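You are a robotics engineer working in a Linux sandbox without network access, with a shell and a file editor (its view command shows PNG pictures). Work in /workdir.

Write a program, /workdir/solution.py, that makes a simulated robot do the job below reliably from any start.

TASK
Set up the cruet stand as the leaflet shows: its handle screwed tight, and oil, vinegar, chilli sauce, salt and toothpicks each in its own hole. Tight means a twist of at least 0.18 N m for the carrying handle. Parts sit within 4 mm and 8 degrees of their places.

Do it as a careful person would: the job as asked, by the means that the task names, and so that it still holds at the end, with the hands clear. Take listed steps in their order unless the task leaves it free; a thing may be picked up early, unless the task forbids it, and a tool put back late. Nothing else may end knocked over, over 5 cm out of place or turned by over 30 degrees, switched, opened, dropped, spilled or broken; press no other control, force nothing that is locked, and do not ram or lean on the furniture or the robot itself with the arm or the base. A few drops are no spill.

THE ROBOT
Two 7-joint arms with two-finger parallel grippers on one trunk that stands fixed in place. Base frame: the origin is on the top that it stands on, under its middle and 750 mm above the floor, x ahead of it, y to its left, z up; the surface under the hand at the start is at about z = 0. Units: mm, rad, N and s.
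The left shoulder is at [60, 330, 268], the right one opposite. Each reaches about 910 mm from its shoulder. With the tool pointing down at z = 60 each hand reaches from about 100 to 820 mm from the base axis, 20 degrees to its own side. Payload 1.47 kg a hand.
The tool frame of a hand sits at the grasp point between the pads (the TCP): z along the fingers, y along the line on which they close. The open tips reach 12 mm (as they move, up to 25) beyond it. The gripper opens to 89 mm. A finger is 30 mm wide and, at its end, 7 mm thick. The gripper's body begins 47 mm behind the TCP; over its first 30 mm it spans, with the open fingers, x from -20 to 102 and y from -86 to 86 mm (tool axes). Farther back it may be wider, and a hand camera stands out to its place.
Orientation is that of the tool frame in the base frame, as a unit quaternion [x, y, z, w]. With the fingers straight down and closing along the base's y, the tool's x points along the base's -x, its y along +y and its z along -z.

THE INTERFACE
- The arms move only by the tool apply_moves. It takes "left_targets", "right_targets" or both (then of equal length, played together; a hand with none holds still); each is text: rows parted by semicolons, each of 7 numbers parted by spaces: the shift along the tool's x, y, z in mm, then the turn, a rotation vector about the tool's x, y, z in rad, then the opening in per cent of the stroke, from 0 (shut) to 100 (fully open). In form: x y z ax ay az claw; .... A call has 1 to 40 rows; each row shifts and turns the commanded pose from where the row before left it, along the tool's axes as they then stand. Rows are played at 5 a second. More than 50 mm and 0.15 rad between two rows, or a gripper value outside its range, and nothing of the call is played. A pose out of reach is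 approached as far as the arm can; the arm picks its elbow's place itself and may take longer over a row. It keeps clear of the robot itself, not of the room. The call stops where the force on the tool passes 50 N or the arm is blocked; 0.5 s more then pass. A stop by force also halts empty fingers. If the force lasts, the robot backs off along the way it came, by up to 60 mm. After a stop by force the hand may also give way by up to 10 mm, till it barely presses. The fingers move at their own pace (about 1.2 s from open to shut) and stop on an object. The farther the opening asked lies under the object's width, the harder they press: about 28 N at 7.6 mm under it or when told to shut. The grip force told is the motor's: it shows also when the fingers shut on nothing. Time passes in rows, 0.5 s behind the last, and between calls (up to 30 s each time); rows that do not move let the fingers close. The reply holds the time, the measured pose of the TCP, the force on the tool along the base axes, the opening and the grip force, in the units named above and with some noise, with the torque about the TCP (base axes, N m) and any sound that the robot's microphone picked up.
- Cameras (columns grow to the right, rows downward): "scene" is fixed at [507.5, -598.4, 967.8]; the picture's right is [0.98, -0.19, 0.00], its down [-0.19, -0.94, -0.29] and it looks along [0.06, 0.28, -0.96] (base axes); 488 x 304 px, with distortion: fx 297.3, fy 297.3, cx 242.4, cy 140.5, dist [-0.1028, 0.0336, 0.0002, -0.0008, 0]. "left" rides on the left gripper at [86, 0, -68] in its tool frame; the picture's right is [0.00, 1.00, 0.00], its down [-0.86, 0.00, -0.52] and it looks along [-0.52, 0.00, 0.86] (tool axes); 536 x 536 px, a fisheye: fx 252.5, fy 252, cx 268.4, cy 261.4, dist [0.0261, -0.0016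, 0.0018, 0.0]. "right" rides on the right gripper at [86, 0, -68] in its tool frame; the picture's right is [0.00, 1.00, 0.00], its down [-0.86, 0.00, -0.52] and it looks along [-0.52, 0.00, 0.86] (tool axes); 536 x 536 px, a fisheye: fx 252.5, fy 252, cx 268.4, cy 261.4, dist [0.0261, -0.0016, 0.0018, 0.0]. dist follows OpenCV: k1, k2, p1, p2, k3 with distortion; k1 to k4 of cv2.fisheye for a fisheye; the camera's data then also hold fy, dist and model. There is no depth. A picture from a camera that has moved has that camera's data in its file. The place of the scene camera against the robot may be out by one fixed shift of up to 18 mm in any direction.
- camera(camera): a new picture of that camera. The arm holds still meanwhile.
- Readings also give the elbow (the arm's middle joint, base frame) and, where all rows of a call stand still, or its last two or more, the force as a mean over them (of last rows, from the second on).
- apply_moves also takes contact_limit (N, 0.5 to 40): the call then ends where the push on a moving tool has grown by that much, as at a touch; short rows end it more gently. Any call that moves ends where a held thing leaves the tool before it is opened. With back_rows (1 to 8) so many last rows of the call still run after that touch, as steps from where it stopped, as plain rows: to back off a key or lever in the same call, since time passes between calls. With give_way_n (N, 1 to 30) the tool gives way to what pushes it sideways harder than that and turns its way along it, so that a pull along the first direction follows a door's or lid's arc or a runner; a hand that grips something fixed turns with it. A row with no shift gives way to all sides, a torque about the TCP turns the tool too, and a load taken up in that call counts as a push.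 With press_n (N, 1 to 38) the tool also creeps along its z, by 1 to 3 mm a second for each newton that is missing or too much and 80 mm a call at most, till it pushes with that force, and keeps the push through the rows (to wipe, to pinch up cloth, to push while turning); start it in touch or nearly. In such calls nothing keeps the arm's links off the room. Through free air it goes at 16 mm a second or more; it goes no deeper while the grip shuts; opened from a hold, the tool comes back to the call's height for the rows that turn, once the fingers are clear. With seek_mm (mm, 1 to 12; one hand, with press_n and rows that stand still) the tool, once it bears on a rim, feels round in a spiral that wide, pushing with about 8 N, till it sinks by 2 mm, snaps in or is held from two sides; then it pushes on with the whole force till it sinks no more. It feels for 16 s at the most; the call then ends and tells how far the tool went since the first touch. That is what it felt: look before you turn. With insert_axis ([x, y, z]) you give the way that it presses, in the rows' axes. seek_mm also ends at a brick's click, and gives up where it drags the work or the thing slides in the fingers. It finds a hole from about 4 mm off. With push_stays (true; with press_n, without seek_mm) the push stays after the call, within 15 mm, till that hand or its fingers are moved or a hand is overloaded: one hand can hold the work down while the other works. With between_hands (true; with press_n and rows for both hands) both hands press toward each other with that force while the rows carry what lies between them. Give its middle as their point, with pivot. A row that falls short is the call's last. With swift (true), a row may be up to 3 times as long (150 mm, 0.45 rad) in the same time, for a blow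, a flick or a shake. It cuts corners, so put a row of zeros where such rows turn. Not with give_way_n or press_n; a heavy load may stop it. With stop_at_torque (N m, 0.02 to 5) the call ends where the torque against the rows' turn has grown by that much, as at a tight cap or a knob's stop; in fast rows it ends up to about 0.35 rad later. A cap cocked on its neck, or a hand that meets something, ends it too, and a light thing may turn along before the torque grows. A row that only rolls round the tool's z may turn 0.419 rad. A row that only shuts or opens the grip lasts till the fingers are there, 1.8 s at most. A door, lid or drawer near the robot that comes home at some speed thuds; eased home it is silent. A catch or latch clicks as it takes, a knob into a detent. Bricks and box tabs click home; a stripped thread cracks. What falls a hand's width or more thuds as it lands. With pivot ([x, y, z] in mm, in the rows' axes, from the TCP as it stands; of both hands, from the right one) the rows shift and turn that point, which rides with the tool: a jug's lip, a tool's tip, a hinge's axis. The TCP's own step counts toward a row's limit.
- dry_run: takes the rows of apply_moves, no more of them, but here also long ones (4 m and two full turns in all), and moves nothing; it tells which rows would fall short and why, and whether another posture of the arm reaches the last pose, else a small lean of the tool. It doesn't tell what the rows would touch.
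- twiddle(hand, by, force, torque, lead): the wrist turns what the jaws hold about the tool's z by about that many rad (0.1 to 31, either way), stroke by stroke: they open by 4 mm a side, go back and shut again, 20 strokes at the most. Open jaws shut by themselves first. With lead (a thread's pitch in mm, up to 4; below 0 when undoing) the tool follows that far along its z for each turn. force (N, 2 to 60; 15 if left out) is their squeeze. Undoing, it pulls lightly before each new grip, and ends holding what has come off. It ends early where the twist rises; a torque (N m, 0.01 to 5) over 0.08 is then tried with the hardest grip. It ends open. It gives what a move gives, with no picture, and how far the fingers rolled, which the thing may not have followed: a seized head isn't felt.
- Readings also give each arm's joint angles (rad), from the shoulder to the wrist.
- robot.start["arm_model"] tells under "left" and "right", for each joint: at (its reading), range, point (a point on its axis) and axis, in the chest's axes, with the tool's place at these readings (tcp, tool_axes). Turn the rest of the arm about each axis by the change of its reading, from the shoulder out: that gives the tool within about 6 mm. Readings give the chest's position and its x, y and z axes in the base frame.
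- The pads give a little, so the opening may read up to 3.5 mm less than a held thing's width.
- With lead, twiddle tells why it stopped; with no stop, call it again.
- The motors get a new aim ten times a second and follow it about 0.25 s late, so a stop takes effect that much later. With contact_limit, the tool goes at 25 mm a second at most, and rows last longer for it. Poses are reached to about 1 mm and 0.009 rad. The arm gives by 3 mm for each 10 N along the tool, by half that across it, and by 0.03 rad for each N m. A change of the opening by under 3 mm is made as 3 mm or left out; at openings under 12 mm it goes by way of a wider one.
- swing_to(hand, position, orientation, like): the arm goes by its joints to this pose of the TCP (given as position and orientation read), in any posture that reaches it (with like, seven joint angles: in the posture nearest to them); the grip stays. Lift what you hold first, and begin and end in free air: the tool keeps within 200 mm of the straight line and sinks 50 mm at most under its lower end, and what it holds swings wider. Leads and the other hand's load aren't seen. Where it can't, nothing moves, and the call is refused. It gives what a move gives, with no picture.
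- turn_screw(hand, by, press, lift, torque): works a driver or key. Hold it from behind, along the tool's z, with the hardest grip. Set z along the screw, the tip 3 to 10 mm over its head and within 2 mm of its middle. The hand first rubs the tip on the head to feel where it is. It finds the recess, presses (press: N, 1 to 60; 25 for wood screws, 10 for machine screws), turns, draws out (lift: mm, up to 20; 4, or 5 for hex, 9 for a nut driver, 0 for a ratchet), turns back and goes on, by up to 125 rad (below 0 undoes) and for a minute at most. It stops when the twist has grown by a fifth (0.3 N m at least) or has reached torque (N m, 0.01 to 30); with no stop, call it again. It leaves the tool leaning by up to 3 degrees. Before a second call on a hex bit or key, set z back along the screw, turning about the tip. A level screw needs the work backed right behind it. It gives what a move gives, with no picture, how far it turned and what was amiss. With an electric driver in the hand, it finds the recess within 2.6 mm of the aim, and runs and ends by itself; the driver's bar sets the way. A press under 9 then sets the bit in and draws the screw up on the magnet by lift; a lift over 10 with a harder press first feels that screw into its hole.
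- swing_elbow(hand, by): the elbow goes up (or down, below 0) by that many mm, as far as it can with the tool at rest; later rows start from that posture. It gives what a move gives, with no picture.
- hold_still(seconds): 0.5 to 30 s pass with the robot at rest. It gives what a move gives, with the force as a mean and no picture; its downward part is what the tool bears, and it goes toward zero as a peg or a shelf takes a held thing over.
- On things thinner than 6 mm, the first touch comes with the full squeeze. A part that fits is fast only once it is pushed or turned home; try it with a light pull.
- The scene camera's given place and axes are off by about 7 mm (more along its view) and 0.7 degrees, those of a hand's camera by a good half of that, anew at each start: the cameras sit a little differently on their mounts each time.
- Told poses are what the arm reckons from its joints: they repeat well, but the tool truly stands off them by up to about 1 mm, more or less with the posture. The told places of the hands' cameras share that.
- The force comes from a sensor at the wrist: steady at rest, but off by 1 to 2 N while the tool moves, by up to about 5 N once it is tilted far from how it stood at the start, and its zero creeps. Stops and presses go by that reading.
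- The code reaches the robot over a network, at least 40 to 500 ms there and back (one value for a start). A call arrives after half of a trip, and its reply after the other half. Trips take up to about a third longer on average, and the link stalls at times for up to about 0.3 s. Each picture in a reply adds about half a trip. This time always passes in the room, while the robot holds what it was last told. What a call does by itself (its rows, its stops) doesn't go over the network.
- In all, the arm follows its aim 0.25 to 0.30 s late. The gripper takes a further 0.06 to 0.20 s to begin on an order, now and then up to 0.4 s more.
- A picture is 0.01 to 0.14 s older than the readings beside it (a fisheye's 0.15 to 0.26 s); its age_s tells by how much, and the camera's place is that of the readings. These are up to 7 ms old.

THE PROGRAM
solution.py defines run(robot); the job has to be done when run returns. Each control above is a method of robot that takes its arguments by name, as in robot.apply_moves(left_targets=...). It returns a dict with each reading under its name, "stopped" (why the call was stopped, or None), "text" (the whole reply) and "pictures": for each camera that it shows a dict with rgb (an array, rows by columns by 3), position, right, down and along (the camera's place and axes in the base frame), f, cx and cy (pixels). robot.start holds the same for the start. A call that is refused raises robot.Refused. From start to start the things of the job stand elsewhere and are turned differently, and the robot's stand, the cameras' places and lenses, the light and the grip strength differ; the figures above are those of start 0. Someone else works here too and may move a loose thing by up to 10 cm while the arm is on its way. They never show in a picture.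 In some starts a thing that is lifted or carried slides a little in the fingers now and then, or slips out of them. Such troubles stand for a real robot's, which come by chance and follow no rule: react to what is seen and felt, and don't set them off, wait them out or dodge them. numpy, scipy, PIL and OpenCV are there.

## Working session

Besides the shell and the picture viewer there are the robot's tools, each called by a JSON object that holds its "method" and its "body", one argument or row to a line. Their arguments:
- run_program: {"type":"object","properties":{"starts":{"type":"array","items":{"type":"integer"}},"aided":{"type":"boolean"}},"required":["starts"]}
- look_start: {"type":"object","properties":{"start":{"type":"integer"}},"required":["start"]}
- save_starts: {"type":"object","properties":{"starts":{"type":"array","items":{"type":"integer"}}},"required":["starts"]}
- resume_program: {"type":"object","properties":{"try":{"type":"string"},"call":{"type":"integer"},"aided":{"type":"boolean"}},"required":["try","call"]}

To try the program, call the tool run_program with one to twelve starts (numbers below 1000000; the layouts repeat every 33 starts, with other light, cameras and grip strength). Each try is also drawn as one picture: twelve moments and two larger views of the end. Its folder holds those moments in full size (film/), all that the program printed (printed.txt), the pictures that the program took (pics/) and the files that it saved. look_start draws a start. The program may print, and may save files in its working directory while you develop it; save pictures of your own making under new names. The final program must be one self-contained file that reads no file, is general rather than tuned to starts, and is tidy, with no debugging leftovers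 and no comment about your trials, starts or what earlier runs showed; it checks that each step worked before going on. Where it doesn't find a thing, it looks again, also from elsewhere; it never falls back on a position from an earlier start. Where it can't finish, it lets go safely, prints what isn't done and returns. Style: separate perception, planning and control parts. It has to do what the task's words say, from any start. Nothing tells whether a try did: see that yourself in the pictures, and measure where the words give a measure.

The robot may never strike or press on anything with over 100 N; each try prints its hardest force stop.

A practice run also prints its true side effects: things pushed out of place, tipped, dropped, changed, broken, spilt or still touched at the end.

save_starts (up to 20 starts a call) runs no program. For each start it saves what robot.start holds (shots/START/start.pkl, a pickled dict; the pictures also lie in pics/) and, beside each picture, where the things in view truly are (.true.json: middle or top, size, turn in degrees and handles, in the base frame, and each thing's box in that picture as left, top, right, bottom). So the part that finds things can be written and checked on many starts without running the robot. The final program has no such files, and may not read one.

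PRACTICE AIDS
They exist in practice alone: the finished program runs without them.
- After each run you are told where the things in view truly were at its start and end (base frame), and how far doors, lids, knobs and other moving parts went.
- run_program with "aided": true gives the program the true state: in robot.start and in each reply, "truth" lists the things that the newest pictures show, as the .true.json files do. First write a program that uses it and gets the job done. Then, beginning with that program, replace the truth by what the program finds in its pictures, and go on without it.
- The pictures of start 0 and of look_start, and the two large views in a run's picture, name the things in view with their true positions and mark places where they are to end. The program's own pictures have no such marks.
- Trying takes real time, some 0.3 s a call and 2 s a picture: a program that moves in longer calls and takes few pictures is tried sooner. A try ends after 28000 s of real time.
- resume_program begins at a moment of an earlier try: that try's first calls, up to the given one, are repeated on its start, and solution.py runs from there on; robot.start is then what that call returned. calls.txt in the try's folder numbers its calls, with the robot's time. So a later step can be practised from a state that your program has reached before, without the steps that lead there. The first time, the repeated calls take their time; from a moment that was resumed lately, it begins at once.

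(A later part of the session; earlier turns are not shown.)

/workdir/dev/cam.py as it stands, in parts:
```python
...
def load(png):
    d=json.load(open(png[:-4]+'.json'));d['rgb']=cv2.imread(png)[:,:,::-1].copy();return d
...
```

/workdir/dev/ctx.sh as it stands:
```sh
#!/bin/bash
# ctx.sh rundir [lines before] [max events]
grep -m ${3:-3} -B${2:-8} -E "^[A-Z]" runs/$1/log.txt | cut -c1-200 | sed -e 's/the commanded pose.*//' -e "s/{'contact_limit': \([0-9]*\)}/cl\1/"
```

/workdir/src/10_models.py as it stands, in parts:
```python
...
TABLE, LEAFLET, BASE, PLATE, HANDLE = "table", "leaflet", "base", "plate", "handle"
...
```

{"method": "run_program", "body": {
  "starts": [99,120,110,102,101,103,106,107,111,115,119,128],
  "aided": true
}}

```text
start 99: the program ran to its end; ended at 566 s after 256 calls; force stops 0; side effects: none; picture: runs/021_start99/film.png
truly, at the start (base frame, mm): cruet base middle [477.0, -362.0, 37.0], turned -75.0 degrees; cruet plate middle [287.0, -526.0, 10.0], turned 126.0 degrees; olive oil cruet middle [625.0, -260.0, 63.0], turned 10.0 degrees; vinegar cruet middle [657.0, -158.0, 63.0], turned 146.0 degrees; chilli sauce cruet middle [552.0, -91.0, 48.0], turned -88.0 degrees; salt shaker middle [507.0, -183.0, 35.0], turned 156.0 degrees; toothpick holder middle [347.0, -218.0, 38.0], turned 51.0 degrees; carrying handle middle [589.0, -478.0, 14.0], turned -160.0 degrees; leaflet middle [261.0, -74.0, 133.0], turned 56.0 degrees
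truly, at the end (base frame, mm): cruet base middle [477.0, -362.0, 37.0], turned -75.0 degrees; cruet plate middle [477.0, -362.0, 52.0], turned 105.0 degrees; olive oil cruet middle [625.0, -260.0, 63.0], turned 10.0 degrees; vinegar cruet middle [657.0, -158.0, 63.0], turned 146.0 degrees; chilli sauce cruet middle [552.0, -91.0, 48.0], turned -88.0 degrees; salt shaker middle [507.0, -183.0, 35.0], turned 156.0 degrees; toothpick holder middle [347.0, -218.0, 38.0], turned 51.0 degrees; carrying handle middle [338.0, -438.0, 55.0], turned 33.0 degrees
k: the handle is not in the fingers.
Setback: no clear way was found.
Setback: no clear way was found.
Setback: no clear way was found.
Setback: no clear way was found.
Setback: no clear way was found.
Setback: no clear way was found.
Setback: no clear way was found.
Setback: no clear way was found.
Giving up: no clear way was found.
Not done: handle, oil, vinegar, toothpicks, salt, chilli sauce.

start 120: the program ran to its end; ended at 850 s after 525 calls; force stops 0; side effects: none; picture: runs/021_start120/film.png
truly, at the start (base frame, mm): cruet base middle [397.0, -396.0, 37.0], turned 152.0 degrees; cruet plate middle [205.0, -517.0, 10.0], turned 79.0 degrees; olive oil cruet middle [597.0, -374.0, 63.0], turned 4.0 degrees; vinegar cruet middle [666.0, -296.0, 63.0], turned -56.0 degrees; chilli sauce cruet middle [481.0, -279.0, 48.0], turned -29.0 degrees; salt shaker middle [501.0, -163.0, 35.0], turned -86.0 degrees; toothpick holder middle [474.0, -546.0, 38.0], turned -115.0 degrees; carrying handle middle [578.0, -505.0, 14.0], turned 23.0 degrees; leaflet middle [276.0, -101.0, 133.0], turned 43.0 degrees
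truly, at the end (base frame, mm): cruet base middle [398.0, -397.0, 37.0], turned 152.0 degrees; cruet plate middle [399.0, -398.0, 52.0], turned 151.0 degrees; olive oil cruet middle [432.0, -444.0, 77.0], turned -84.0 degrees; vinegar cruet middle [342.0, -394.0, 77.0], turned 81.0 degrees; chilli sauce cruet middle [416.0, -366.0, 62.0], turned 95.0 degrees; salt shaker middle [463.0, -396.0, 49.0], turned 175.0 degrees; toothpick holder middle [365.0, -343.0, 52.0], turned 36.0 degrees; carrying handle middle [398.0, -397.0, 117.0], turned 179.0 degrees; leaflet middle [283.0, -97.0, 133.0], turned 43.0 degrees
Setback: the plate is not in the fingers.
The handle bears a twist of 0.38 N m.
Setback: the vinegar is not in the fingers.
Setback: the vinegar is not in the fingers.
Setback: the salt is not in the fingers.
Setback: the salt is not in the fingers.
The cruet stand is set up.

start 110: the simulator could not run this start; take another

start 102: the program ran to its end; ended at 825 s after 450 calls; force stops 0; side effects: none; picture: runs/021_start102/film.png
truly, at the start (base frame, mm): cruet base middle [295.0, -285.0, 37.0], turned 63.0 degrees; cruet plate middle [216.0, -543.0, 10.0], turned 153.0 degrees; olive oil cruet middle [485.0, -439.0, 63.0], turned 51.0 degrees; vinegar cruet middle [510.0, -249.0, 63.0], turned -95.0 degrees; chilli sauce cruet middle [469.0, -166.0, 48.0], turned 140.0 degrees; salt shaker middle [584.0, -321.0, 35.0], turned 142.0 degrees; toothpick holder middle [334.0, -458.0, 38.0], turned -120.0 degrees; carrying handle middle [425.0, -471.0, 14.0], turned -46.0 degrees; leaflet middle [201.0, -44.0, 133.0], turned 44.0 degrees
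truly, at the end (base frame, mm): cruet base middle [298.0, -285.0, 37.0], turned 59.0 degrees; cruet plate middle [299.0, -284.0, 52.0], turned -121.0 degrees; olive oil cruet middle [345.0, -252.0, 77.0], turned 40.0 degrees; vinegar cruet middle [292.0, -342.0, 77.0], turned -171.0 degrees; chilli sauce cruet middle [268.0, -266.0, 62.0], turned -11.0 degrees; salt shaker middle [300.0, -220.0, 49.0], turned 156.0 degrees; toothpick holder middle [243.0, -316.0, 52.0], turned -44.0 degrees; carrying handle middle [298.0, -285.0, 117.0], turned -95.0 degrees; leaflet middle [201.0, -44.0, 133.0], turned 44.0 degrees
Setback: the plate didn't come to rest in its place.
Setback: the plate didn't come to rest in its place.
The handle bears a twist of 0.29 N m.
The cruet stand is set up.

start 101: the program ran to its end; ended at 551 s after 302 calls; force stops 0; side effects: none; picture: runs/021_start101/film.png
truly, at the start (base frame, mm): cruet base middle [458.0, 342.0, 37.0], turned -55.0 degrees; cruet plate middle [613.0, 198.0, 10.0], turned 55.0 degrees; olive oil cruet middle [419.0, 606.0, 63.0], turned -162.0 degrees; vinegar cruet middle [302.0, 319.0, 63.0], turned -140.0 degrees; chilli sauce cruet middle [272.0, 429.0, 48.0], turned -143.0 degrees; salt shaker middle [355.0, 474.0, 35.0], turned -159.0 degrees; toothpick holder middle [658.0, 419.0, 38.0], turned -71.0 degrees; carrying handle middle [517.0, 522.0, 14.0], turned 171.0 degrees; leaflet middle [307.0, 58.0, 133.0], turned 132.0 degrees
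truly, at the end (base frame, mm): cruet base middle [459.0, 342.0, 37.0], turned -56.0 degrees; cruet plate middle [460.0, 341.0, 52.0], turned 124.0 degrees; olive oil cruet middle [468.0, 285.0, 77.0], turned 173.0 degrees; vinegar cruet middle [411.0, 371.0, 77.0], turned -34.0 degrees; chilli sauce cruet middle [490.0, 361.0, 62.0], turned -125.0 degrees; salt shaker middle [518.0, 313.0, 49.0], turned 39.0 degrees; toothpick holder middle [455.0, 405.0, 52.0], turned -142.0 degrees; carrying handle middle [459.0, 342.0, 117.0], turned 61.0 degrees; leaflet middle [307.0, 58.0, 133.0], turned 132.0 degrees
The handle bears a twist of 0.24 N m.
The cruet stand is set up.

start 103: the program ran to its end; ended at 579 s after 333 calls; force stops 0; side effects: none; picture: runs/021_start103/film.png
truly, at the start (base frame, mm): cruet base middle [429.0, -304.0, 37.0], turned 44.0 degrees; cruet plate middle [294.0, -480.0, 10.0], turned 115.0 degrees; olive oil cruet middle [600.0, -186.0, 63.0], turned 15.0 degrees; vinegar cruet middle [407.0, -156.0, 63.0], turned -152.0 degrees; chilli sauce cruet middle [712.0, -283.0, 48.0], turned -150.0 degrees; salt shaker middle [456.0, -53.0, 35.0], turned -148.0 degrees; toothpick holder middle [728.0, -179.0, 38.0], turned 71.0 degrees; carrying handle middle [627.0, -338.0, 14.0], turned 84.0 degrees; leaflet middle [229.0, -41.0, 133.0], turned 39.0 degrees
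truly, at the end (base frame, mm): cruet base middle [429.0, -304.0, 37.0], turned 45.0 degrees; cruet plate middle [429.0, -304.0, 52.0], turned 44.0 degrees; olive oil cruet middle [374.0, -323.0, 77.0], turned 34.0 degrees; vinegar cruet middle [449.0, -251.0, 77.0], turned -108.0 degrees; chilli sauce cruet middle [454.0, -329.0, 62.0], turned -78.0 degrees; salt shaker middle [411.0, -365.0, 49.0], turned -163.0 degrees; toothpick holder middle [491.0, -287.0, 52.0], turned -86.0 degrees; carrying handle middle [429.0, -304.0, 117.0], turned -89.0 degrees; leaflet middle [229.0, -41.0, 133.0], turned 39.0 degrees
The handle bears a twist of 0.27 N m.
Setback: the oil is not in the fingers.
The cruet stand is set up.

start 106: the program ran to its end; ended at 382 s after 197 calls; force stops 0; side effects: none; picture: runs/021_start106/film.png
truly, at the start (base frame, mm): cruet base middle [450.0, -296.0, 37.0], turned 69.0 degrees; cruet plate middle [401.0, -591.0, 10.0], turned -128.0 degrees; olive oil cruet middle [564.0, -110.0, 63.0], turned -36.0 degrees; vinegar cruet middle [725.0, -313.0, 63.0], turned -162.0 degrees; chilli sauce cruet middle [673.0, -176.0, 48.0], turned 87.0 degrees; salt shaker middle [602.0, -369.0, 35.0], turned 162.0 degrees; toothpick holder middle [585.0, -440.0, 38.0], turned 138.0 degrees; carrying handle middle [616.0, -233.0, 14.0], turned 131.0 degrees; leaflet middle [289.0, -87.0, 133.0], turned 41.0 degrees
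truly, at the end (base frame, mm): cruet base middle [450.0, -298.0, 37.0], turned 72.0 degrees; cruet plate middle [450.0, -298.0, 52.0], turned -108.0 degrees; olive oil cruet middle [564.0, -110.0, 63.0], turned -36.0 degrees; vinegar cruet middle [725.0, -313.0, 63.0], turned -162.0 degrees; chilli sauce cruet middle [673.0, -176.0, 48.0], turned 87.0 degrees; salt shaker middle [602.0, -369.0, 35.0], turned 162.0 degrees; toothpick holder middle [585.0, -440.0, 38.0], turned 138.0 degrees; carrying handle middle [450.0, -298.0, 117.0], turned -158.0 degrees; leaflet middle [289.0, -87.0, 133.0], turned 41.0 degrees
 was found.
Setback: no clear way was found.
Setback: no clear way was found.
Setback: no clear way was found.
Setback: no clear way was found.
Setback: no clear way was found.
Setback: no clear way was found.
Setback: no clear way was found.
Setback: no clear way was found.
Setback: no clear way was found.
Giving up: no clear way was found.
Not done: oil, vinegar, toothpicks, salt, chilli sauce.

start 107: the program ran to its end; ended at 568 s after 327 calls; force stops 0; side effects: none; picture: runs/021_start107/film.png
truly, at the start (base frame, mm): cruet base middle [434.0, -267.0, 37.0], turned 68.0 degrees; cruet plate middle [271.0, -498.0, 10.0], turned 138.0 degrees; olive oil cruet middle [721.0, -331.0, 63.0], turned -158.0 degrees; vinegar cruet middle [575.0, -442.0, 63.0], turned 109.0 degrees; chilli sauce cruet middle [613.0, -66.0, 48.0], turned 42.0 degrees; salt shaker middle [664.0, -168.0, 35.0], turned -150.0 degrees; toothpick holder middle [353.0, -412.0, 38.0], turned -115.0 degrees; carrying handle middle [669.0, -309.0, 14.0], turned 21.0 degrees; leaflet middle [253.0, -71.0, 133.0], turned 51.0 degrees
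truly, at the end (base frame, mm): cruet base middle [435.0, -269.0, 37.0], turned 68.0 degrees; cruet plate middle [436.0, -269.0, 52.0], turned -112.0 degrees; olive oil cruet middle [477.0, -231.0, 77.0], turned -137.0 degrees; vinegar cruet middle [438.0, -326.0, 77.0], turned 27.0 degrees; chilli sauce cruet middle [402.0, -255.0, 62.0], turned -41.0 degrees; salt shaker middle [427.0, -204.0, 49.0], turned 96.0 degrees; toothpick holder middle [386.0, -308.0, 52.0], turned -5.0 degrees; carrying handle middle [435.0, -269.0, 117.0], turned -94.0 degrees; leaflet middle [253.0, -71.0, 133.0], turned 51.0 degrees
Setback: the handle had to be laid in the open first.
The handle bears a twist of 0.34 N m.
The cruet stand is set up.

start 111: the program ran to its end; ended at 501 s after 307 calls; force stops 0; side effects: none; picture: runs/021_start111/film.png
truly, at the start (base frame, mm): cruet base middle [486.0, 361.0, 37.0], turned 73.0 degrees; cruet plate middle [675.0, 246.0, 10.0], turned -148.0 degrees; olive oil cruet middle [341.0, 495.0, 63.0], turned 43.0 degrees; vinegar cruet middle [342.0, 662.0, 63.0], turned -76.0 degrees; chilli sauce cruet middle [222.0, 521.0, 48.0], turned 165.0 degrees; salt shaker middle [285.0, 407.0, 35.0], turned 6.0 degrees; toothpick holder middle [461.0, 532.0, 38.0], turned -94.0 degrees; carrying handle middle [451.0, 653.0, 14.0], turned -144.0 degrees; leaflet middle [349.0, 113.0, 133.0], turned 136.0 degrees
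truly, at the end (base frame, mm): cruet base middle [487.0, 361.0, 37.0], turned 72.0 degrees; cruet plate middle [488.0, 362.0, 52.0], turned -108.0 degrees; olive oil cruet middle [525.0, 403.0, 77.0], turned 84.0 degrees; vinegar cruet middle [494.0, 304.0, 77.0], turned 162.0 degrees; chilli sauce cruet middle [454.0, 373.0, 62.0], turned -64.0 degrees; salt shaker middle [475.0, 424.0, 49.0], turned 122.0 degrees; toothpick holder middle [439.0, 318.0, 52.0], turned 8.0 degrees; carrying handle middle [487.0, 361.0, 117.0], turned 132.0 degrees; leaflet middle [349.0, 113.0, 133.0], turned 136.0 degrees
The handle bears a twist of 0.29 N m.
The cruet stand is set up.

start 115: the program ran to its end; ended at 650 s after 374 calls; force stops 0; side effects: none; picture: runs/021_start115/film.png
truly, at the start (base frame, mm): cruet base middle [467.0, -325.0, 37.0], turned 45.0 degrees; cruet plate middle [362.0, -545.0, 10.0], turned 107.0 degrees; olive oil cruet middle [568.0, -68.0, 63.0], turned -55.0 degrees; vinegar cruet middle [564.0, -182.0, 63.0], turned 14.0 degrees; chilli sauce cruet middle [754.0, -191.0, 48.0], turned -107.0 degrees; salt shaker middle [701.0, -291.0, 35.0], turned -129.0 degrees; toothpick holder middle [614.0, -332.0, 38.0], turned -146.0 degrees; carrying handle middle [574.0, -426.0, 14.0], turned 14.0 degrees; leaflet middle [284.0, -115.0, 133.0], turned 37.0 degrees
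truly, at the end (base frame, mm): cruet base middle [467.0, -325.0, 37.0], turned 45.0 degrees; cruet plate middle [468.0, -325.0, 52.0], turned -134.0 degrees; olive oil cruet middle [521.0, -304.0, 77.0], turned -54.0 degrees; vinegar cruet middle [450.0, -378.0, 77.0], turned -106.0 degrees; chilli sauce cruet middle [442.0, -301.0, 62.0], turned -152.0 degrees; salt shaker middle [484.0, -262.0, 49.0], turned -145.0 degrees; toothpick holder middle [407.0, -343.0, 52.0], turned -115.0 degrees; carrying handle middle [467.0, -325.0, 117.0], turned -99.0 degrees; leaflet middle [284.0, -115.0, 133.0], turned 37.0 degrees
Setback: the plate is not in the fingers.
Setback: the handle is no longer where it was.
The handle bears a twist of 0.32 N m.
The cruet stand is set up.

start 119: the program ran to its end; ended at 677 s after 367 calls; force stops 0; side effects: none; picture: runs/021_start119/film.png
truly, at the start (base frame, mm): cruet base middle [374.0, 342.0, 37.0], turned 141.0 degrees; cruet plate middle [657.0, 264.0, 10.0], turned -8.0 degrees; olive oil cruet middle [226.0, 435.0, 63.0], turned -172.0 degrees; vinegar cruet middle [332.0, 538.0, 63.0], turned 154.0 degrees; chilli sauce cruet middle [346.0, 625.0, 48.0], turned -95.0 degrees; salt shaker middle [499.0, 470.0, 35.0], turned 38.0 degrees; toothpick holder middle [432.0, 502.0, 38.0], turned -115.0 degrees; carrying handle middle [426.0, 595.0, 14.0], turned -169.0 degrees; leaflet middle [298.0, 54.0, 133.0], turned 124.0 degrees
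truly, at the end (base frame, mm): cruet base middle [377.0, 345.0, 37.0], turned 146.0 degrees; cruet plate middle [378.0, 345.0, 52.0], turned -34.0 degrees; olive oil cruet middle [348.0, 393.0, 77.0], turned -88.0 degrees; vinegar cruet middle [434.0, 336.0, 77.0], turned 29.0 degrees; chilli sauce cruet middle [358.0, 316.0, 62.0], turned 92.0 degrees; salt shaker middle [314.0, 350.0, 49.0], turned 124.0 degrees; toothpick holder middle [407.0, 287.0, 52.0], turned 164.0 degrees; carrying handle middle [377.0, 345.0, 117.0], turned 130.0 degrees; leaflet middle [298.0, 54.0, 133.0], turned 124.0 degrees
Setback: the handle is not in the fingers.
Setback: the handle had to be laid in the open first.
The handle bears a twist of 0.27 N m.
The cruet stand is set up.

start 128: the program ran to its end; ended at 806 s after 480 calls; force stops 0; side effects: none; picture: runs/021_start128/film.png
truly, at the start (base frame, mm): cruet base middle [431.0, 332.0, 37.0], turned -56.0 degrees; cruet plate middle [686.0, 299.0, 10.0], turned 44.0 degrees; olive oil cruet middle [451.0, 515.0, 63.0], turned 76.0 degrees; vinegar cruet middle [383.0, 672.0, 63.0], turned -2.0 degrees; chilli sauce cruet middle [274.0, 513.0, 48.0], turned -85.0 degrees; salt shaker middle [128.0, 440.0, 35.0], turned -66.0 degrees; toothpick holder middle [357.0, 518.0, 38.0], turned -58.0 degrees; carrying handle middle [587.0, 445.0, 14.0], turned 60.0 degrees; leaflet middle [333.0, 146.0, 133.0], turned 135.0 degrees
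truly, at the end (base frame, mm): cruet base middle [434.0, 336.0, 37.0], turned -79.0 degrees; cruet plate middle [434.0, 337.0, 52.0], turned -79.0 degrees; olive oil cruet middle [448.0, 392.0, 77.0], turned -27.0 degrees; vinegar cruet middle [467.0, 290.0, 77.0], turned -54.0 degrees; chilli sauce cruet middle [399.0, 330.0, 62.0], turned 66.0 degrees; salt shaker middle [394.0, 385.0, 49.0], turned 38.0 degrees; toothpick holder middle [413.0, 276.0, 52.0], turned -15.0 degrees; carrying handle middle [434.0, 336.0, 117.0], turned -116.0 degrees; leaflet middle [329.0, 144.0, 133.0], turned 135.0 degrees
Setback: the plate is not in the fingers.
Setback: the plate is not in the fingers.
Setback: the handle isn't seen in its place.
The handle bears a twist of 0.21 N m.
The cruet stand is set up.
```

```bash
cd /workdir; dev/ctx.sh 021_start99 14 3; echo ......; dev/ctx.sh 021_start106 14 3
```

```text
 fit18 plate: [ 475.9 -362.2   41.8] yaw 104.9 lean 0.1 moved [-0.1 -0.4 -0.2] sup 0.94/336 err [-1.1 -0.2 -0.2] truetilt 0
 fit19 plate: [ 475.9 -362.2   41.7] yaw 104.9 lean 0.2 moved [ 0.   0.  -0.1] sup 0.95/337 err [-1.1 -0.2 -0.3] truetilt 0
 == take_hold handle
 transfers 11.2s [(15.2, 15, 45), (15.3, 20, 39)]
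 route 0.0s 1
  #55 117s swing  p [519.7, -387.5, 276.5] w 35.6/0 F [-0.1, 0.2, -0.1] Tz -0.01 dq 0.13 q [ 1.8  0.1 -2.1  2.   0.3  1.3  2.2]  
  #56 120s swing  p [554.5, -495.2, 181.1] w 35.6/0 F [-0.6, 0.3, 0.4] Tz 0.0 dq 0.07 q [ 2.1 -0.5 -2.4  1.7 -0.2  1.3  2.6]  
  #58 122s apply  p [554.6, -495.2, 179.9] w 45.6/0 F [-0.5, 0.3, 0.3] Tz 0.0  
 fit20 handle: [ 639.9 -457.7   14.1] yaw -159.2 lean 90.0 moved [0.2 0.3 0. ] sup 0.68/124 err [-0.5  0.7  0.1] truetilt 90
  #61 128s apply cl6 p [554.3, -495.5, 76.6] w 45.6/0 F [-0.3, -0.1, 0.3] Tz -0.01  
 fit22 handle: [ 640.2 -458.6   14.2] yaw -159.7 lean 90.0 moved [ 0.1 -0.4  0.2] sup 0.80/136 err [-0.3  0.3  0.3] truetilt 90
  #64 132s apply cl4 p [555.0, -494.6, 30.9] w 45.6/0 F [-0.4, 0.3, 0.3] Tz 0.01  
  #65 134s apply  p [554.8, -494.7, 30.9] w 27.6/28 F [-0.3, 0.2, 0.5] Tz 0.01  
  #66 136s apply  p [554.1, -495.4, 144.4] w 0.0/15 F [-0.8, 0.3, -0.4] Tz 0.0 STOP stopped in row 11 (right hand): the held thing left the tool; the comm 
Setback: the handle is not in the fingers.
--
 fit34 handle: [ 568.4 -456.4   15.2] yaw -145.6 lean 90.5 moved [-0.2  0.1  0.1] sup 0.62/119 err [ 1.  -0.5  0.8] truetilt 90
  #92 195s apply cl6 p [482.6, -514.9, 75.5] w 45.2/0 F [-0.7, -0.4, 0.8] Tz -0.04  
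 fit36 handle: [ 566.1 -453.5   14. ] yaw -143.4 lean 90.0 moved [-0.3  0.5 -0.1] sup 0.67/129 err [-0.1  0.6 -0. ] truetilt 90
  #95 199s apply cl4 p [482.7, -515.7, 31.6] w 45.2/0 F [-0.8, -0.4, 0.4] Tz -0.04  
  #96 201s apply  p [482.9, -515.5, 32.0] w 27.6/28 F [-1.7, -0.5, 3.2] Tz -0.07  
  #97 204s apply  p [482.6, -515.8, 180.4] w 27.2/28 F [-0.8, -0.4, -0.1] Tz -0.04  
 fit40 handle: [ 565.8 -453.9  156.5] yaw -143.4 lean 86.2 moved [ 0.  -0.1 -2.1] sup 0.74/116 err [-1.3  0.4  0.2] truetilt 86
 == set_down
 == carry
 route 0.0s 1
  #100 208s swing  p [437.3, -416.2, 192.6] w 27.2/28 F [-1.2, 0.1, 0.2] Tz -0.13 dq 0.00 q [ 0.9 -0.4 -1.5  2.3  0.4  1.2 -0.9]  
  #101 210s swing  p [353.9, -447.9, 199.6] w 27.2/28 F [-1.3, 0.8, -0.2] Tz 0.01 dq 0.05 q [ 1.  -0.3 -1.3  2.2 -0.2  1.5  0.4]  
 fit42 handle: [ 338.  -439.    94.8] yaw 150.3 lean 1.2 moved [ 0.1 -0.4  0. ] sup 0.68/113 err [ 0.  -0.6  0.8] truetilt 1
  #105 213s apply cl6 p [353.1, -447.7, 178.5] w 0.0/19 F [-1.0, 0.5, 0.2] Tz 0.01 STOP stopped in row 2 (right hand): the held thing left the tool; the comma 
Setback: the handle is not in the fingers.
--
 fit46 plate: [ 476.2 -361.7   41.7] yaw 104.8 lean 0.1 moved [0.  0.3 0.3] sup 0.88/1626 err [-0.8  0.3 -0.3] truetilt 0
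 fit47 oil: [ 624.8 -259.5   -0.2] yaw 4.5 lean 0.0 moved [0.1 0.3 0.2] sup 0.85/537 err [-0.2  0.4 -0.6] truetilt 0
 fit48 vinegar: [ 656.8 -157.3   -0.3] yaw -0.0 lean 0.0 moved [-0.1  0.1  0.1] sup 0.89/503 err [-0.2  0.7 -0.7] truetilt 0
 fit49 chilli sauce: [551.5 -90.8   0.1] yaw 0.0 lean 0.0 moved [0.1 0.4 0.1] sup 0.72/487 err [-0.5  0.2 -0.3] truetilt 0
 fit50 toothpicks: [ 346.4 -217.3    0.3] yaw 0.2 lean 0.0 moved [0.3 0.1 0.2] sup 0.83/446 err [-0.6  0.7  1.2] truetilt 0
 fit51 salt: [ 506.2 -182.     0.4] yaw 0.1 lean 0.0 moved [0.2 0.2 0.1] sup 0.87/469 err [-0.8  0.9  1.3] truetilt 0
 fit52 handle: [ 327.3 -136.4   13.8] yaw 46.5 lean 90.0 moved [-1.2  1.5 -0. ] sup 0.44/459 err [ 27.2 341.5 -41.2] truetilt 0
 fit53 handle: [ 325.4 -183.3   16. ] yaw 76.4 lean 90.0 moved [-0.5  0.8  0.1] sup 0.39/371 err [  0.4 308.1 -39. ] truetilt 0
 fit54 handle: [435.6  19.3  13.5] yaw -120.6 lean 90.0 moved [-1.3  2.5 -0.3] sup 0.46/484 err [ 69.6 410.  -41.5] truetilt 0
 fit55 handle: [444.2  52.3  11.1] yaw -104.8 lean 89.5 moved [-0.6  0.4  0. ] sup 0.46/445 err [ 92.1 437.2 -43.5] truetilt 0
     colour 0.34
 == take_hold handle
 transfers 5.4s []
 transfers 5.3s []
Setback: no clear way was found.
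......
 fit10 handle: [ 651.7 -275.7   13.8] yaw 131.2 lean 90.0 moved [0.1 0.  0.1] sup 0.68/970 err [-0.5 -1.3 -0.1] truetilt 90
 fit10 salt: [ 601.8 -369.7    0.2] yaw 0.4 lean 0.0 moved [ 0.  -0.1  0.1] sup 0.82/886 err [-0.2 -0.7  1.1] truetilt 0
 mount [-0.4 -0.5  0. ] [-0.1  0.  -0. ] 3.2s
 == take_hold plate
 transfers 0.6s [(6.2, 0, 54), (6.2, 0, 54)]
 route 0.0s 1
  #35 78s swing  p [399.8, -592.8, 179.8] w 88.8/0 F [-0.4, 0.3, 0.2] Tz -0.01 dq 0.02 q [-2.2  0.7  1.8  2.2 -0.8  1.2 -2.1]  
  #37 80s apply  p [399.8, -592.0, 179.7] w 54.1/0 F [-0.2, 0.4, 0.4] Tz 0.0  
 fit11 plate: [ 400.  -592.1   -0.6] yaw -127.9 lean 0.0 moved [-0.2  0.1 -0.4] sup 0.96/353 err [-1.  -1.1 -0.6] truetilt 0
  #40 86s apply cl6 p [400.5, -592.5, 79.7] w 54.1/0 F [-0.4, -0.1, 0.3] Tz 0.0  
 fit14 plate: [ 400.4 -592.    -0.5] yaw -127.9 lean 0.0 moved [0.4 0.2 0.2] sup 0.85/321 err [-0.6 -1.  -0.5] truetilt 0
 JUMP plate [401.0, -591.0, 10.0] -> [479.0, -532.0, 10.0] tilt 0 held [None, None]
  #43 91s apply cl4 p [401.0, -591.4, 34.2] w 54.1/0 F [-0.2, 0.0, 0.2] Tz 0.0  
  #44 92s apply  p [400.8, -591.4, 34.2] w 0.0/19 F [-0.1, 0.0, 0.2] Tz -0.01  
Setback: the plate is not in the fingers.
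--
  #184 360s apply {'press_n': 6, 'stop_at_torque': 0.15} p [450.9, -298.8, 157.4] w 27.1/26 F [-2.2, 0.4, 4.7] Tz 0.02  
  #185 362s apply  p [450.7, -298.7, 157.3] w 41.9/0 F [-0.1, 0.4, -0.1] Tz 0.01  
  #186 365s apply  p [450.4, -298.3, 155.4] w 41.9/0 F [-0.1, 0.1, 0.4] Tz 0.0  
  #187 367s apply  p [450.4, -298.2, 155.5] w 27.7/26 F [0.3, 0.4, 0.7] Tz -0.02  
  #188 368s apply {'press_n': 6} p [450.5, -298.2, 155.5] w 27.7/26 F [-3.4, -0.1, 6.8] Tz -0.03  
  #189 370s apply {'press_n': 6, 'stop_at_torque': 0.15} p [450.6, -298.5, 155.1] w 27.1/26 F [-0.2, 0.1, 0.5] Tz -0.15 STOP stopped in row 7 (right hand): the torque grew by the amount asked; th 
  #190 372s apply {'press_n': 6, 'stop_at_torque': 0.45} p [452.5, -297.7, 154.1] w 27.1/26 F [-0.1, 1.3, 6.8] Tz 0.28  
  #191 375s apply {'press_n': 6, 'stop_at_torque': 0.45} p [452.5, -297.8, 153.3] w 27.1/26 F [1.0, -0.4, 4.7] Tz 0.24  
 == let_go
  #192 376s apply  p [452.4, -297.8, 153.2] w 38.9/0 F [0.0, 0.1, 0.3] Tz 0.01  
  #193 380s apply cl8 p [451.5, -299.0, 220.3] w 38.9/0 F [-0.1, 0.5, 0.3] Tz 0.0  
 == verify handle
 fit90 plate: [ 449.8 -299.1   41.2] yaw -108.3 lean 0.2 moved [ 0.1 -1.7 -0.2] sup 0.94/284 err [-0.2 -1.1 -0.8] truetilt 0
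 fit91 handle: [ 450.7 -298.4   60.7] yaw 41.7 lean 0.9 moved [ 0.1  0.5 -0.5] sup 0.74/113 err [-0.1 -0.8 -1.3] truetilt 0
The handle bears a twist of 0.26 N m.
 == take_hold oil
 transfers 0.3s [(4.2, 0, 52), (4.2, 0, 52)]
 route 4.1s None
 route 5.3s None
 route 2.3s None
Setback: no clear way was found.
```

```bash
cd /workdir; grep -A12 -m1 "Setback: no clear" runs/021_start106/log.txt | cut -c1-150; grep -E "swing" runs/021_start106/log.txt | cut -c1-150 | tail -8;  grep -B4 "not in the fingers" runs/021_start{120,103,115,119,128}/log.txt | cut -c9-190 | grep -v "fit[0-9]"
```

```text
Setback: no clear way was found.
 == survey
 route 7.7s None
 route 5.8s None
 route 3.8s None
 route 5.3s None
 route 6.6s None
 route 6.0s None
 route 2.9s None
 route 5.0s None
Setback: no clear way was found.
 == survey
 route 8.4s None
  #118 238s swing  p [511.0, -462.2, 233.4] w 9.9/26 F [0.3, 0.4, -0.7] Tz -0.01 dq 0.09 q [-1.7  0.1  1.3  2.   0.4  1.1  0.9]  
  #119 239s swing  p [428.4, -513.3, 180.3] w 9.9/26 F [0.9, 0.5, -1.5] Tz 0.08 dq 0.06 q [-1.8  0.5  1.   2.   0.5  1.4  0.9]  
  #130 260s swing  p [434.3, -494.0, 175.5] w 39.6/0 F [0.4, 0.2, -0.2] Tz 0.01 dq 0.04 q [-1.7  0.1  1.   2.2  0.4  1.2  0.6]  
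  #131 261s swing  p [433.0, -495.7, 179.9] w 39.6/0 F [-0.2, 0.1, 0.4] Tz 0.0 dq 0.04 q [-1.6 -0.3  1.1  2.3  0.4  1.   0.3]  
  #144 278s swing  p [474.4, -517.5, 215.0] w 27.7/26 F [-0.4, -0.1, -0.3] Tz 0.0 dq 0.06 q [-1.7 -0.1  1.3  2.1  0.1  1.1  0.5]  
   REFUSED swing_to it found no way there; nothing moved
   REFUSED swing_to it found no way there; nothing moved
  #145 280s swing  p [450.0, -297.5, 263.1] w 27.7/26 F [-0.1, 0.4, -0.1] Tz 0.0 dq 0.03 q [-1.2 -0.7  1.   2.2  0.6  1.4  1.2]  
_start120/log.txt-  #38 77s apply {'contact_limit': 4} p [205.9, -516.8, 34.6] w 54.0/0 F [0.4, 0.0, -0.3] Tz 0.02  
_start120/log.txt-  #39 79s apply  p [206.1, -518.0, 34.3] w 22.0/28 F [0.4, 0.0, -0.1] Tz 0.01  
_start120/log.txt-  #40 81s apply  p [205.6, -517.8, 88.0] w 0.0/21 F [0.1, -0.5, -0.2] Tz 0.01 STOP stopped in row 5 (right hand): the held thing left the tool; the comma 
_start120/log.txt:Setback: the plate is not in the fingers.

_start120/log.txt-  #230 393s apply {'contact_limit': 4} p [666.0, -296.6, 124.0] w 51.5/0 F [0.1, -0.1, -0.1] Tz 0.01  
_start120/log.txt-  #231 395s apply  p [665.6, -296.5, 125.1] w 21.5/28 F [0.4, 0.1, -0.1] Tz 0.01  
_start120/log.txt-  #232 396s apply  p [666.0, -296.3, 183.6] w 0.0/20 F [0.3, -0.7, -0.1] Tz 0.0 STOP stopped in row 6 (right hand): the held thing left the tool; the comma 
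_start120/log.txt:Setback: the vinegar is not in the fingers.

_start120/log.txt-  #261 440s apply {'contact_limit': 4} p [665.3, -295.9, 124.4] w 50.8/0 F [0.2, 0.0, -0.1] Tz 0.01  
_start120/log.txt-  #262 442s apply  p [665.4, -295.5, 124.3] w 21.5/28 F [0.5, -0.1, 0.0] Tz 0.01  
_start120/log.txt-  #263 443s apply  p [665.0, -294.3, 195.0] w 0.0/16 F [-0.2, 0.1, -0.1] Tz 0.01 STOP stopped in row 6 (right hand): the held thing left the tool; the comma 
_start120/log.txt:Setback: the vinegar is not in the fingers.

_start120/log.txt-  #351 572s apply {'contact_limit': 4} p [500.6, -163.3, 72.4] w 63.5/0 F [0.0, -0.1, -0.8] Tz 0.01  
_start120/log.txt-  #352 574s apply  p [500.5, -163.3, 72.6] w 33.5/28 F [0.1, 0.0, -0.4] Tz 0.01  
_start120/log.txt-  #353 576s apply  p [501.1, -163.3, 179.8] w 1.2/1 F [-0.1, -0.1, -0.5] Tz 0.0 STOP stopped in row 9 (right hand): the held thing left the tool; the comma 
_start120/log.txt:Setback: the salt is not in the fingers.

_start120/log.txt- == insert
_start120/log.txt- == carry
_start120/log.txt- route 0.0s 1
_start120/log.txt-  #414 676s swing  p [531.4, -324.9, 187.3] w 0.0/18 F [0.2, -0.1, -0.2] Tz 0.01 dq 0.04 q [ 1.8 -0.7 -1.5  2.1 -0.8  1.2  0.3] STOP stopped (right hand): the held 
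_start120/log.txt:Setback: the salt is not in the fingers.

_start103/log.txt-  #158 306s apply {'contact_limit': 4} p [599.2, -186.5, 124.7] w 51.9/0 F [-0.2, -0.7, 0.0] Tz 0.01  
_start103/log.txt-  #159 308s apply  p [599.2, -186.6, 124.6] w 21.6/28 F [-0.2, -0.3, 0.2] Tz 0.01  
_start103/log.txt-  #160 309s apply  p [599.5, -186.5, 183.4] w 0.0/16 F [-0.4, -0.4, 0.0] Tz -0.01 STOP stopped in row 6 (right hand): the held thing left the tool; the comma 
_start103/log.txt:Setback: the oil is not in the fingers.

_start115/log.txt-  #38 79s apply {'contact_limit': 4} p [361.9, -544.8, 35.0] w 54.1/0 F [0.0, -0.1, -0.2] Tz 0.02  
_start115/log.txt-  #39 80s apply  p [361.8, -544.8, 35.1] w 22.1/28 F [0.1, -0.1, 0.3] Tz 0.03  
_start115/log.txt-  #40 84s apply  p [362.2, -545.1, 181.1] w 19.0/1 F [0.2, 0.1, -0.2] Tz 0.0  
_start115/log.txt:Setback: the plate is not in the fingers.

_start119/log.txt- JUMP handle [426.0, 595.0, 14.0] -> [414.0, 529.0, 14.0] tilt 90 held ['plate', None]
_start119/log.txt-  #71 151s apply {'contact_limit': 4} p [418.5, 594.9, 32.5] w 38.9/0 F [-0.1, -0.7, 0.3] Tz 0.01  
_start119/log.txt-  #72 152s apply  p [418.7, 594.8, 32.3] w 0.0/22 F [-0.1, -0.7, 0.3] Tz 0.02  
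_start119/log.txt:Setback: the handle is not in the fingers.

_start128/log.txt-  #41 86s apply {'contact_limit': 4} p [687.4, 298.8, 34.3] w 54.0/0 F [0.0, -0.1, 0.0] Tz 0.0  
_start128/log.txt-  #42 87s apply  p [687.0, 298.9, 34.5] w 22.0/20 F [0.1, -0.2, 0.1] Tz 0.0  
_start128/log.txt-  #43 89s apply  p [686.7, 298.9, 118.9] w 0.0/17 F [0.1, -0.1, -0.1] Tz 0.0 STOP stopped in row 8 (left hand): the held thing left the tool; the comman 
_start128/log.txt:Setback: the plate is not in the fingers.

_start128/log.txt-  #82 159s apply {'contact_limit': 4} p [686.7, 299.7, 33.6] w 54.0/0 F [0.1, -0.1, 0.0] Tz 0.01  
_start128/log.txt-  #83 161s apply  p [686.7, 299.7, 33.9] w 22.0/20 F [0.0, 0.1, 0.0] Tz 0.01  
_start128/log.txt-  #84 163s apply  p [687.6, 299.3, 113.1] w 0.0/15 F [0.0, 0.0, 0.2] Tz -0.01 STOP stopped in row 8 (left hand): the held thing left the tool; the comman 
_start128/log.txt:Setback: the plate is not in the fingers.
```

View /workdir/runs/021_start106/film.png

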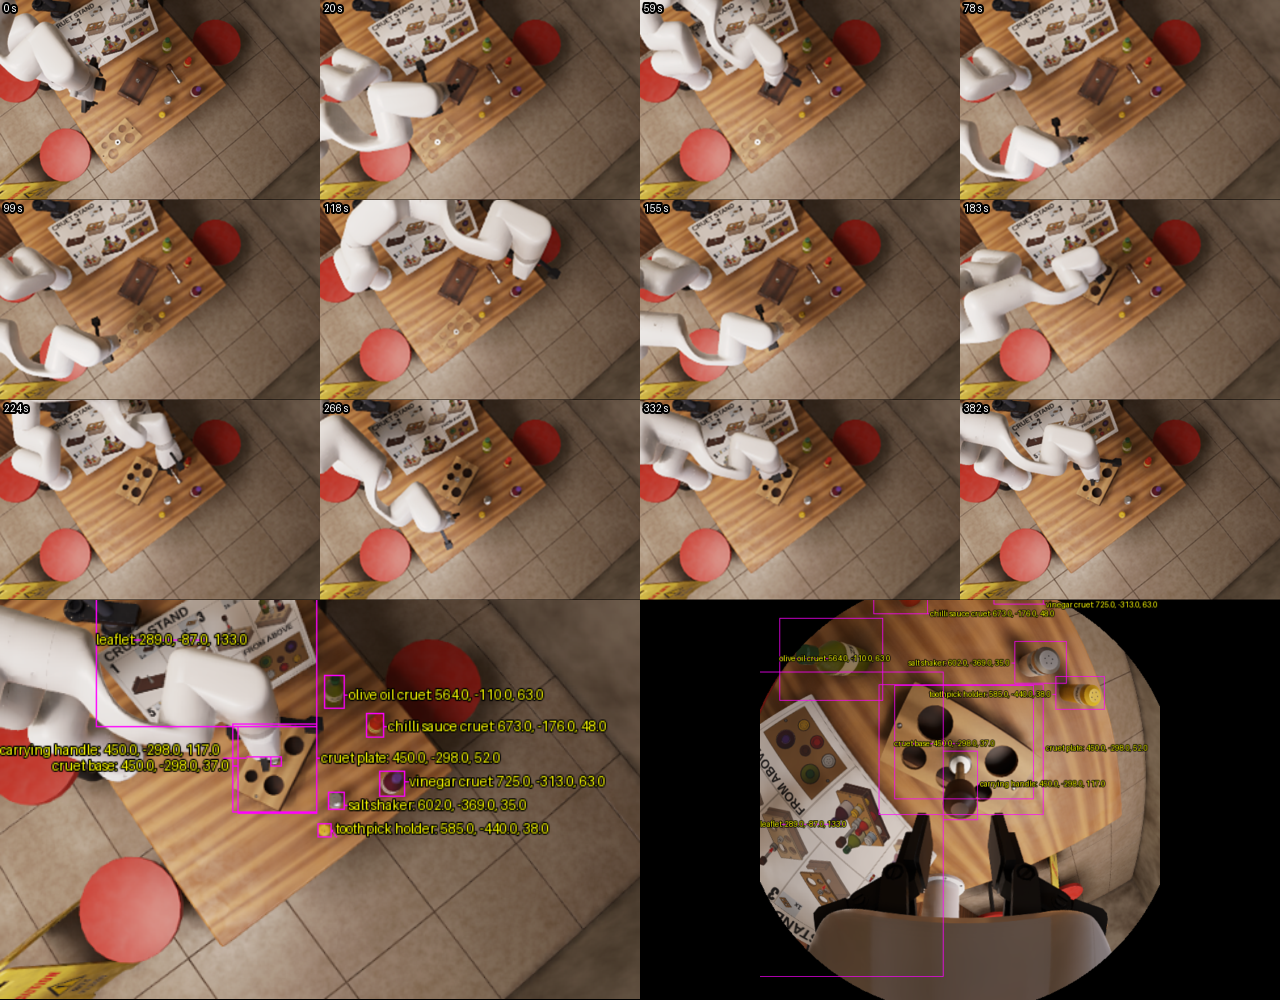

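```bash
cd /workdir; tail -3 runs/021_start106/calls.txt | cut -c1-600; cat > dev/moved.py <<'E'
from replay import *
for d in sys.argv[1:]:
    last={}
    for p in sorted(glob.glob(d+'/view*.pkl')):
        v=pickle.load(open(p,'rb'))
        for n in (LEAFLET,BASE):
            t=v['truth'].get(n)
            if t:
                c=(*t['centre'],t['yaw'])
                if n in last and np.abs(np.subtract(c,last[n][0])).max()>1.5: print(d[-9:],n,last[n][0],'->',c,'calls',last[n][1],v['call'])
                last[n]=c,v['call']
E
python dev/moved.py runs/021_start{120,128,102,119}; sed -n '/== insert/,/== let_go/p' runs/021_start102/log.txt | grep -v -E "swing|route" | head -60 | cut -c1-170
```

```text
193 380.0 s apply_moves
194 381.2 s hold_still
195 381.4 s camera
_start120 leaflet (276.0, -101.0, 133.0, 43.0) -> (283.0, -97.0, 133.0, 43.0) calls 146 190
_start128 leaflet (333.0, 146.0, 133.0, 135.0) -> (329.0, 144.0, 133.0, 135.0) calls 188 253
_start128 base (431.0, 332.0, 37.0, -56.0) -> (435.0, 333.0, 37.0, -87.0) calls 188 253
_start128 base (435.0, 333.0, 37.0, -87.0) -> (434.0, 336.0, 37.0, -79.0) calls 288 322
_start102 base (295.0, -285.0, 37.0, 63.0) -> (298.0, -285.0, 37.0, 59.0) calls 253 297
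_start119 base (374.0, 342.0, 37.0, 141.0) -> (377.0, 345.0, 37.0, 146.0) calls 164 215
 == insert
 == carry
 fit22 plate: [ 295.6 -287.2  145.3] yaw -117.2 lean 0.3 moved [ 0.6 -0.7 -0.1] sup 0.88/226 err [ 0.5 -0.2  0.3] truetilt 0
  #60 128s apply {'contact_limit': 6} p [295.1, -285.4, 116.6] w 22.1/28 F [0.2, 0.0, -0.5] Tz 0.01  
 fit23 plate: [ 295.3 -286.    82.2] yaw -117.1 lean 0.3 moved [-0.1  0.2  0.2] sup 0.87/226 err [1.3 0.1 0.2] truetilt 0
  #63 130s apply {'contact_limit': 6} p [295.9, -285.9, 116.3] w 22.1/28 F [0.2, -0.4, -1.5] Tz 0.01  
 == lower
  #64 132s apply {'contact_limit': 4} p [296.1, -285.1, 107.3] w 22.1/28 F [0.2, 0.0, -1.1] Tz 0.0 STOP stopped in row 6 (right hand): touch; the commanded pose now lies 
  #65 134s apply {'contact_limit': 4} p [295.6, -285.2, 96.4] w 22.1/28 F [-0.2, 0.3, 0.7] Tz 0.01 STOP stopped in row 7 (right hand): touch; the commanded pose now lies 
  #66 135s apply {'contact_limit': 4} p [295.6, -285.2, 96.4] w 22.1/28 F [-0.2, 0.3, 0.6] Tz 0.01 STOP stopped in row 2 (right hand): touch; the commanded pose now lies 
 height plate 19.9
Setback: the plate didn't come to rest in its place.
  #67 139s apply {'contact_limit': 10} p [295.0, -285.0, 189.3] w 22.1/28 F [0.0, -0.2, -1.0] Tz 0.0  
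 == set_down
 == carry
 == lower
  #72 173s apply {'contact_limit': 4} p [218.0, -542.6, 34.9] w 22.1/28 F [0.1, -0.1, -0.6] Tz 0.0 STOP stopped in row 40 (right hand): touch; the commanded pose now lies
 height plate 0.4
 == let_go
 == insert
 == carry
 fit45 plate: [ 296.3 -286.   145.5] yaw 63.3 lean 0.2 moved [ 0.1  0.4 -0. ] sup 0.93/228 err [ 0.2 -1.   0.5] truetilt 0
  #126 283s apply {'contact_limit': 6} p [294.9, -285.6, 116.3] w 22.1/28 F [0.0, -0.3, -0.5] Tz 0.0  
 fit46 plate: [ 295.5 -285.4   82.5] yaw 62.8 lean 0.2 moved [0.4 0.  0.1] sup 0.92/229 err [-0.5 -0.4  0.5] truetilt 0
  #129 286s apply {'contact_limit': 6} p [296.1, -286.3, 116.5] w 22.1/28 F [-0.2, -0.1, -0.5] Tz 0.0  
 == lower
  #130 288s apply {'contact_limit': 4} p [295.7, -286.2, 98.9] w 22.1/28 F [0.2, -0.1, -0.7] Tz 0.0 STOP stopped in row 9 (right hand): touch; the commanded pose now lies
  #131 289s apply {'contact_limit': 4} p [295.7, -286.0, 98.3] w 22.1/28 F [0.2, -0.1, -0.5] Tz 0.0 STOP stopped in row 2 (right hand): touch; the commanded pose now lies
 height plate 21.9
Setback: the plate didn't come to rest in its place.
  #132 293s apply {'contact_limit': 10} p [296.3, -286.7, 190.1] w 22.1/28 F [0.3, -0.3, -0.5] Tz -0.01  
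 == set_down
 == carry
 == lower
  #136 307s apply {'contact_limit': 4} p [216.4, -543.1, 34.3] w 22.1/28 F [0.4, 0.0, 0.4] Tz -0.03 STOP stopped in row 40 (right hand): touch; the commanded pose now lie
 height plate 0.4
 == let_go
 == insert
 == carry
 fit66 plate: [ 296.4 -287.1  145.8] yaw -117.2 lean 0.4 moved [ 0.2 -0.3  0.1] sup 0.90/221 err [ 0.4 -1.1 -0.2] truetilt 0
  #194 431s apply {'contact_limit': 6} p [296.1, -286.2, 116.8] w 22.1/28 F [0.1, 0.2, -0.6] Tz 0.0  
 fit67 plate: [ 296.5 -286.4   82.2] yaw -117.2 lean 0.3 moved [ 0.1 -0.1  0.2] sup 0.88/221 err [ 0.5 -0.5  0.2] truetilt 0
  #197 433s apply {'contact_limit': 6} p [296.2, -286.3, 116.5] w 22.1/28 F [0.1, 0.5, -0.6] Tz 0.0  
 == lower
  #198 438s apply {'contact_limit': 4} p [295.7, -285.5, 76.4] w 22.1/28 F [-0.3, 0.4, 0.8] Tz -0.04 STOP stopped in row 19 (right hand): touch; the commanded pose now li
 height plate -0.3
 == let_go
 == insert
 == carry
 fit110 handle: [ 295.6 -286.   156.7] yaw 108.2 lean 0.3 moved [-0.4  0.3 -0.2] sup 0.79/107 err [ 1.5 -0.2  0.7] truetilt 0
 fit111 plate: [ 297.4 -285.2   41.6] yaw -117.3 lean 0.2 moved [ 1.3  0.9 -0.2] sup 0.95/334 err [ 1.4 -0.2 -0.4] truetilt 0
  #251 520s apply {'contact_limit': 6} p [297.7, -285.3, 188.2] w 27.6/28 F [0.3, 0.5, -0.3] Tz 0.0  
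 fit117 handle: [ 297.3 -284.5   81.6] yaw 107.7 lean 0.3 moved [0.2 0.1 0.2] sup 0.79/107 err [1.2 0.2 0.6] truetilt 0
 fit118 plate: [ 297.2 -285.1   41.7] yaw -117.2 lean 0.2 moved [-0.2  0.1  0.1] sup 0.89/318 err [ 1.2 -0.1 -0.3] truetilt 0
  #254 523s apply {'contact_limit': 6} p [297.6, -285.3, 188.0] w 27.6/28 F [0.2, 0.3, -0.3] Tz 0.0  
 == lower
  #255 525s apply {'contact_limit': 4} p [296.7, -285.6, 174.3] w 27.6/28 F [-1.4, 0.5, 0.7] Tz 0.01 STOP stopped in row 8 (right hand): touch; the commanded pose now lie
  #256 526s apply {'contact_limit': 4} p [296.9, -285.5, 174.3] w 27.6/28 F [-0.2, 0.0, 0.7] Tz 0.01 STOP stopped in row 2 (right hand): touch; the commanded pose now lie
 height handle 6.1
  #257 527s apply  p [296.9, -285.5, 174.2] w 41.6/0 F [0.2, 0.4, 0.5] Tz 0.0  
```

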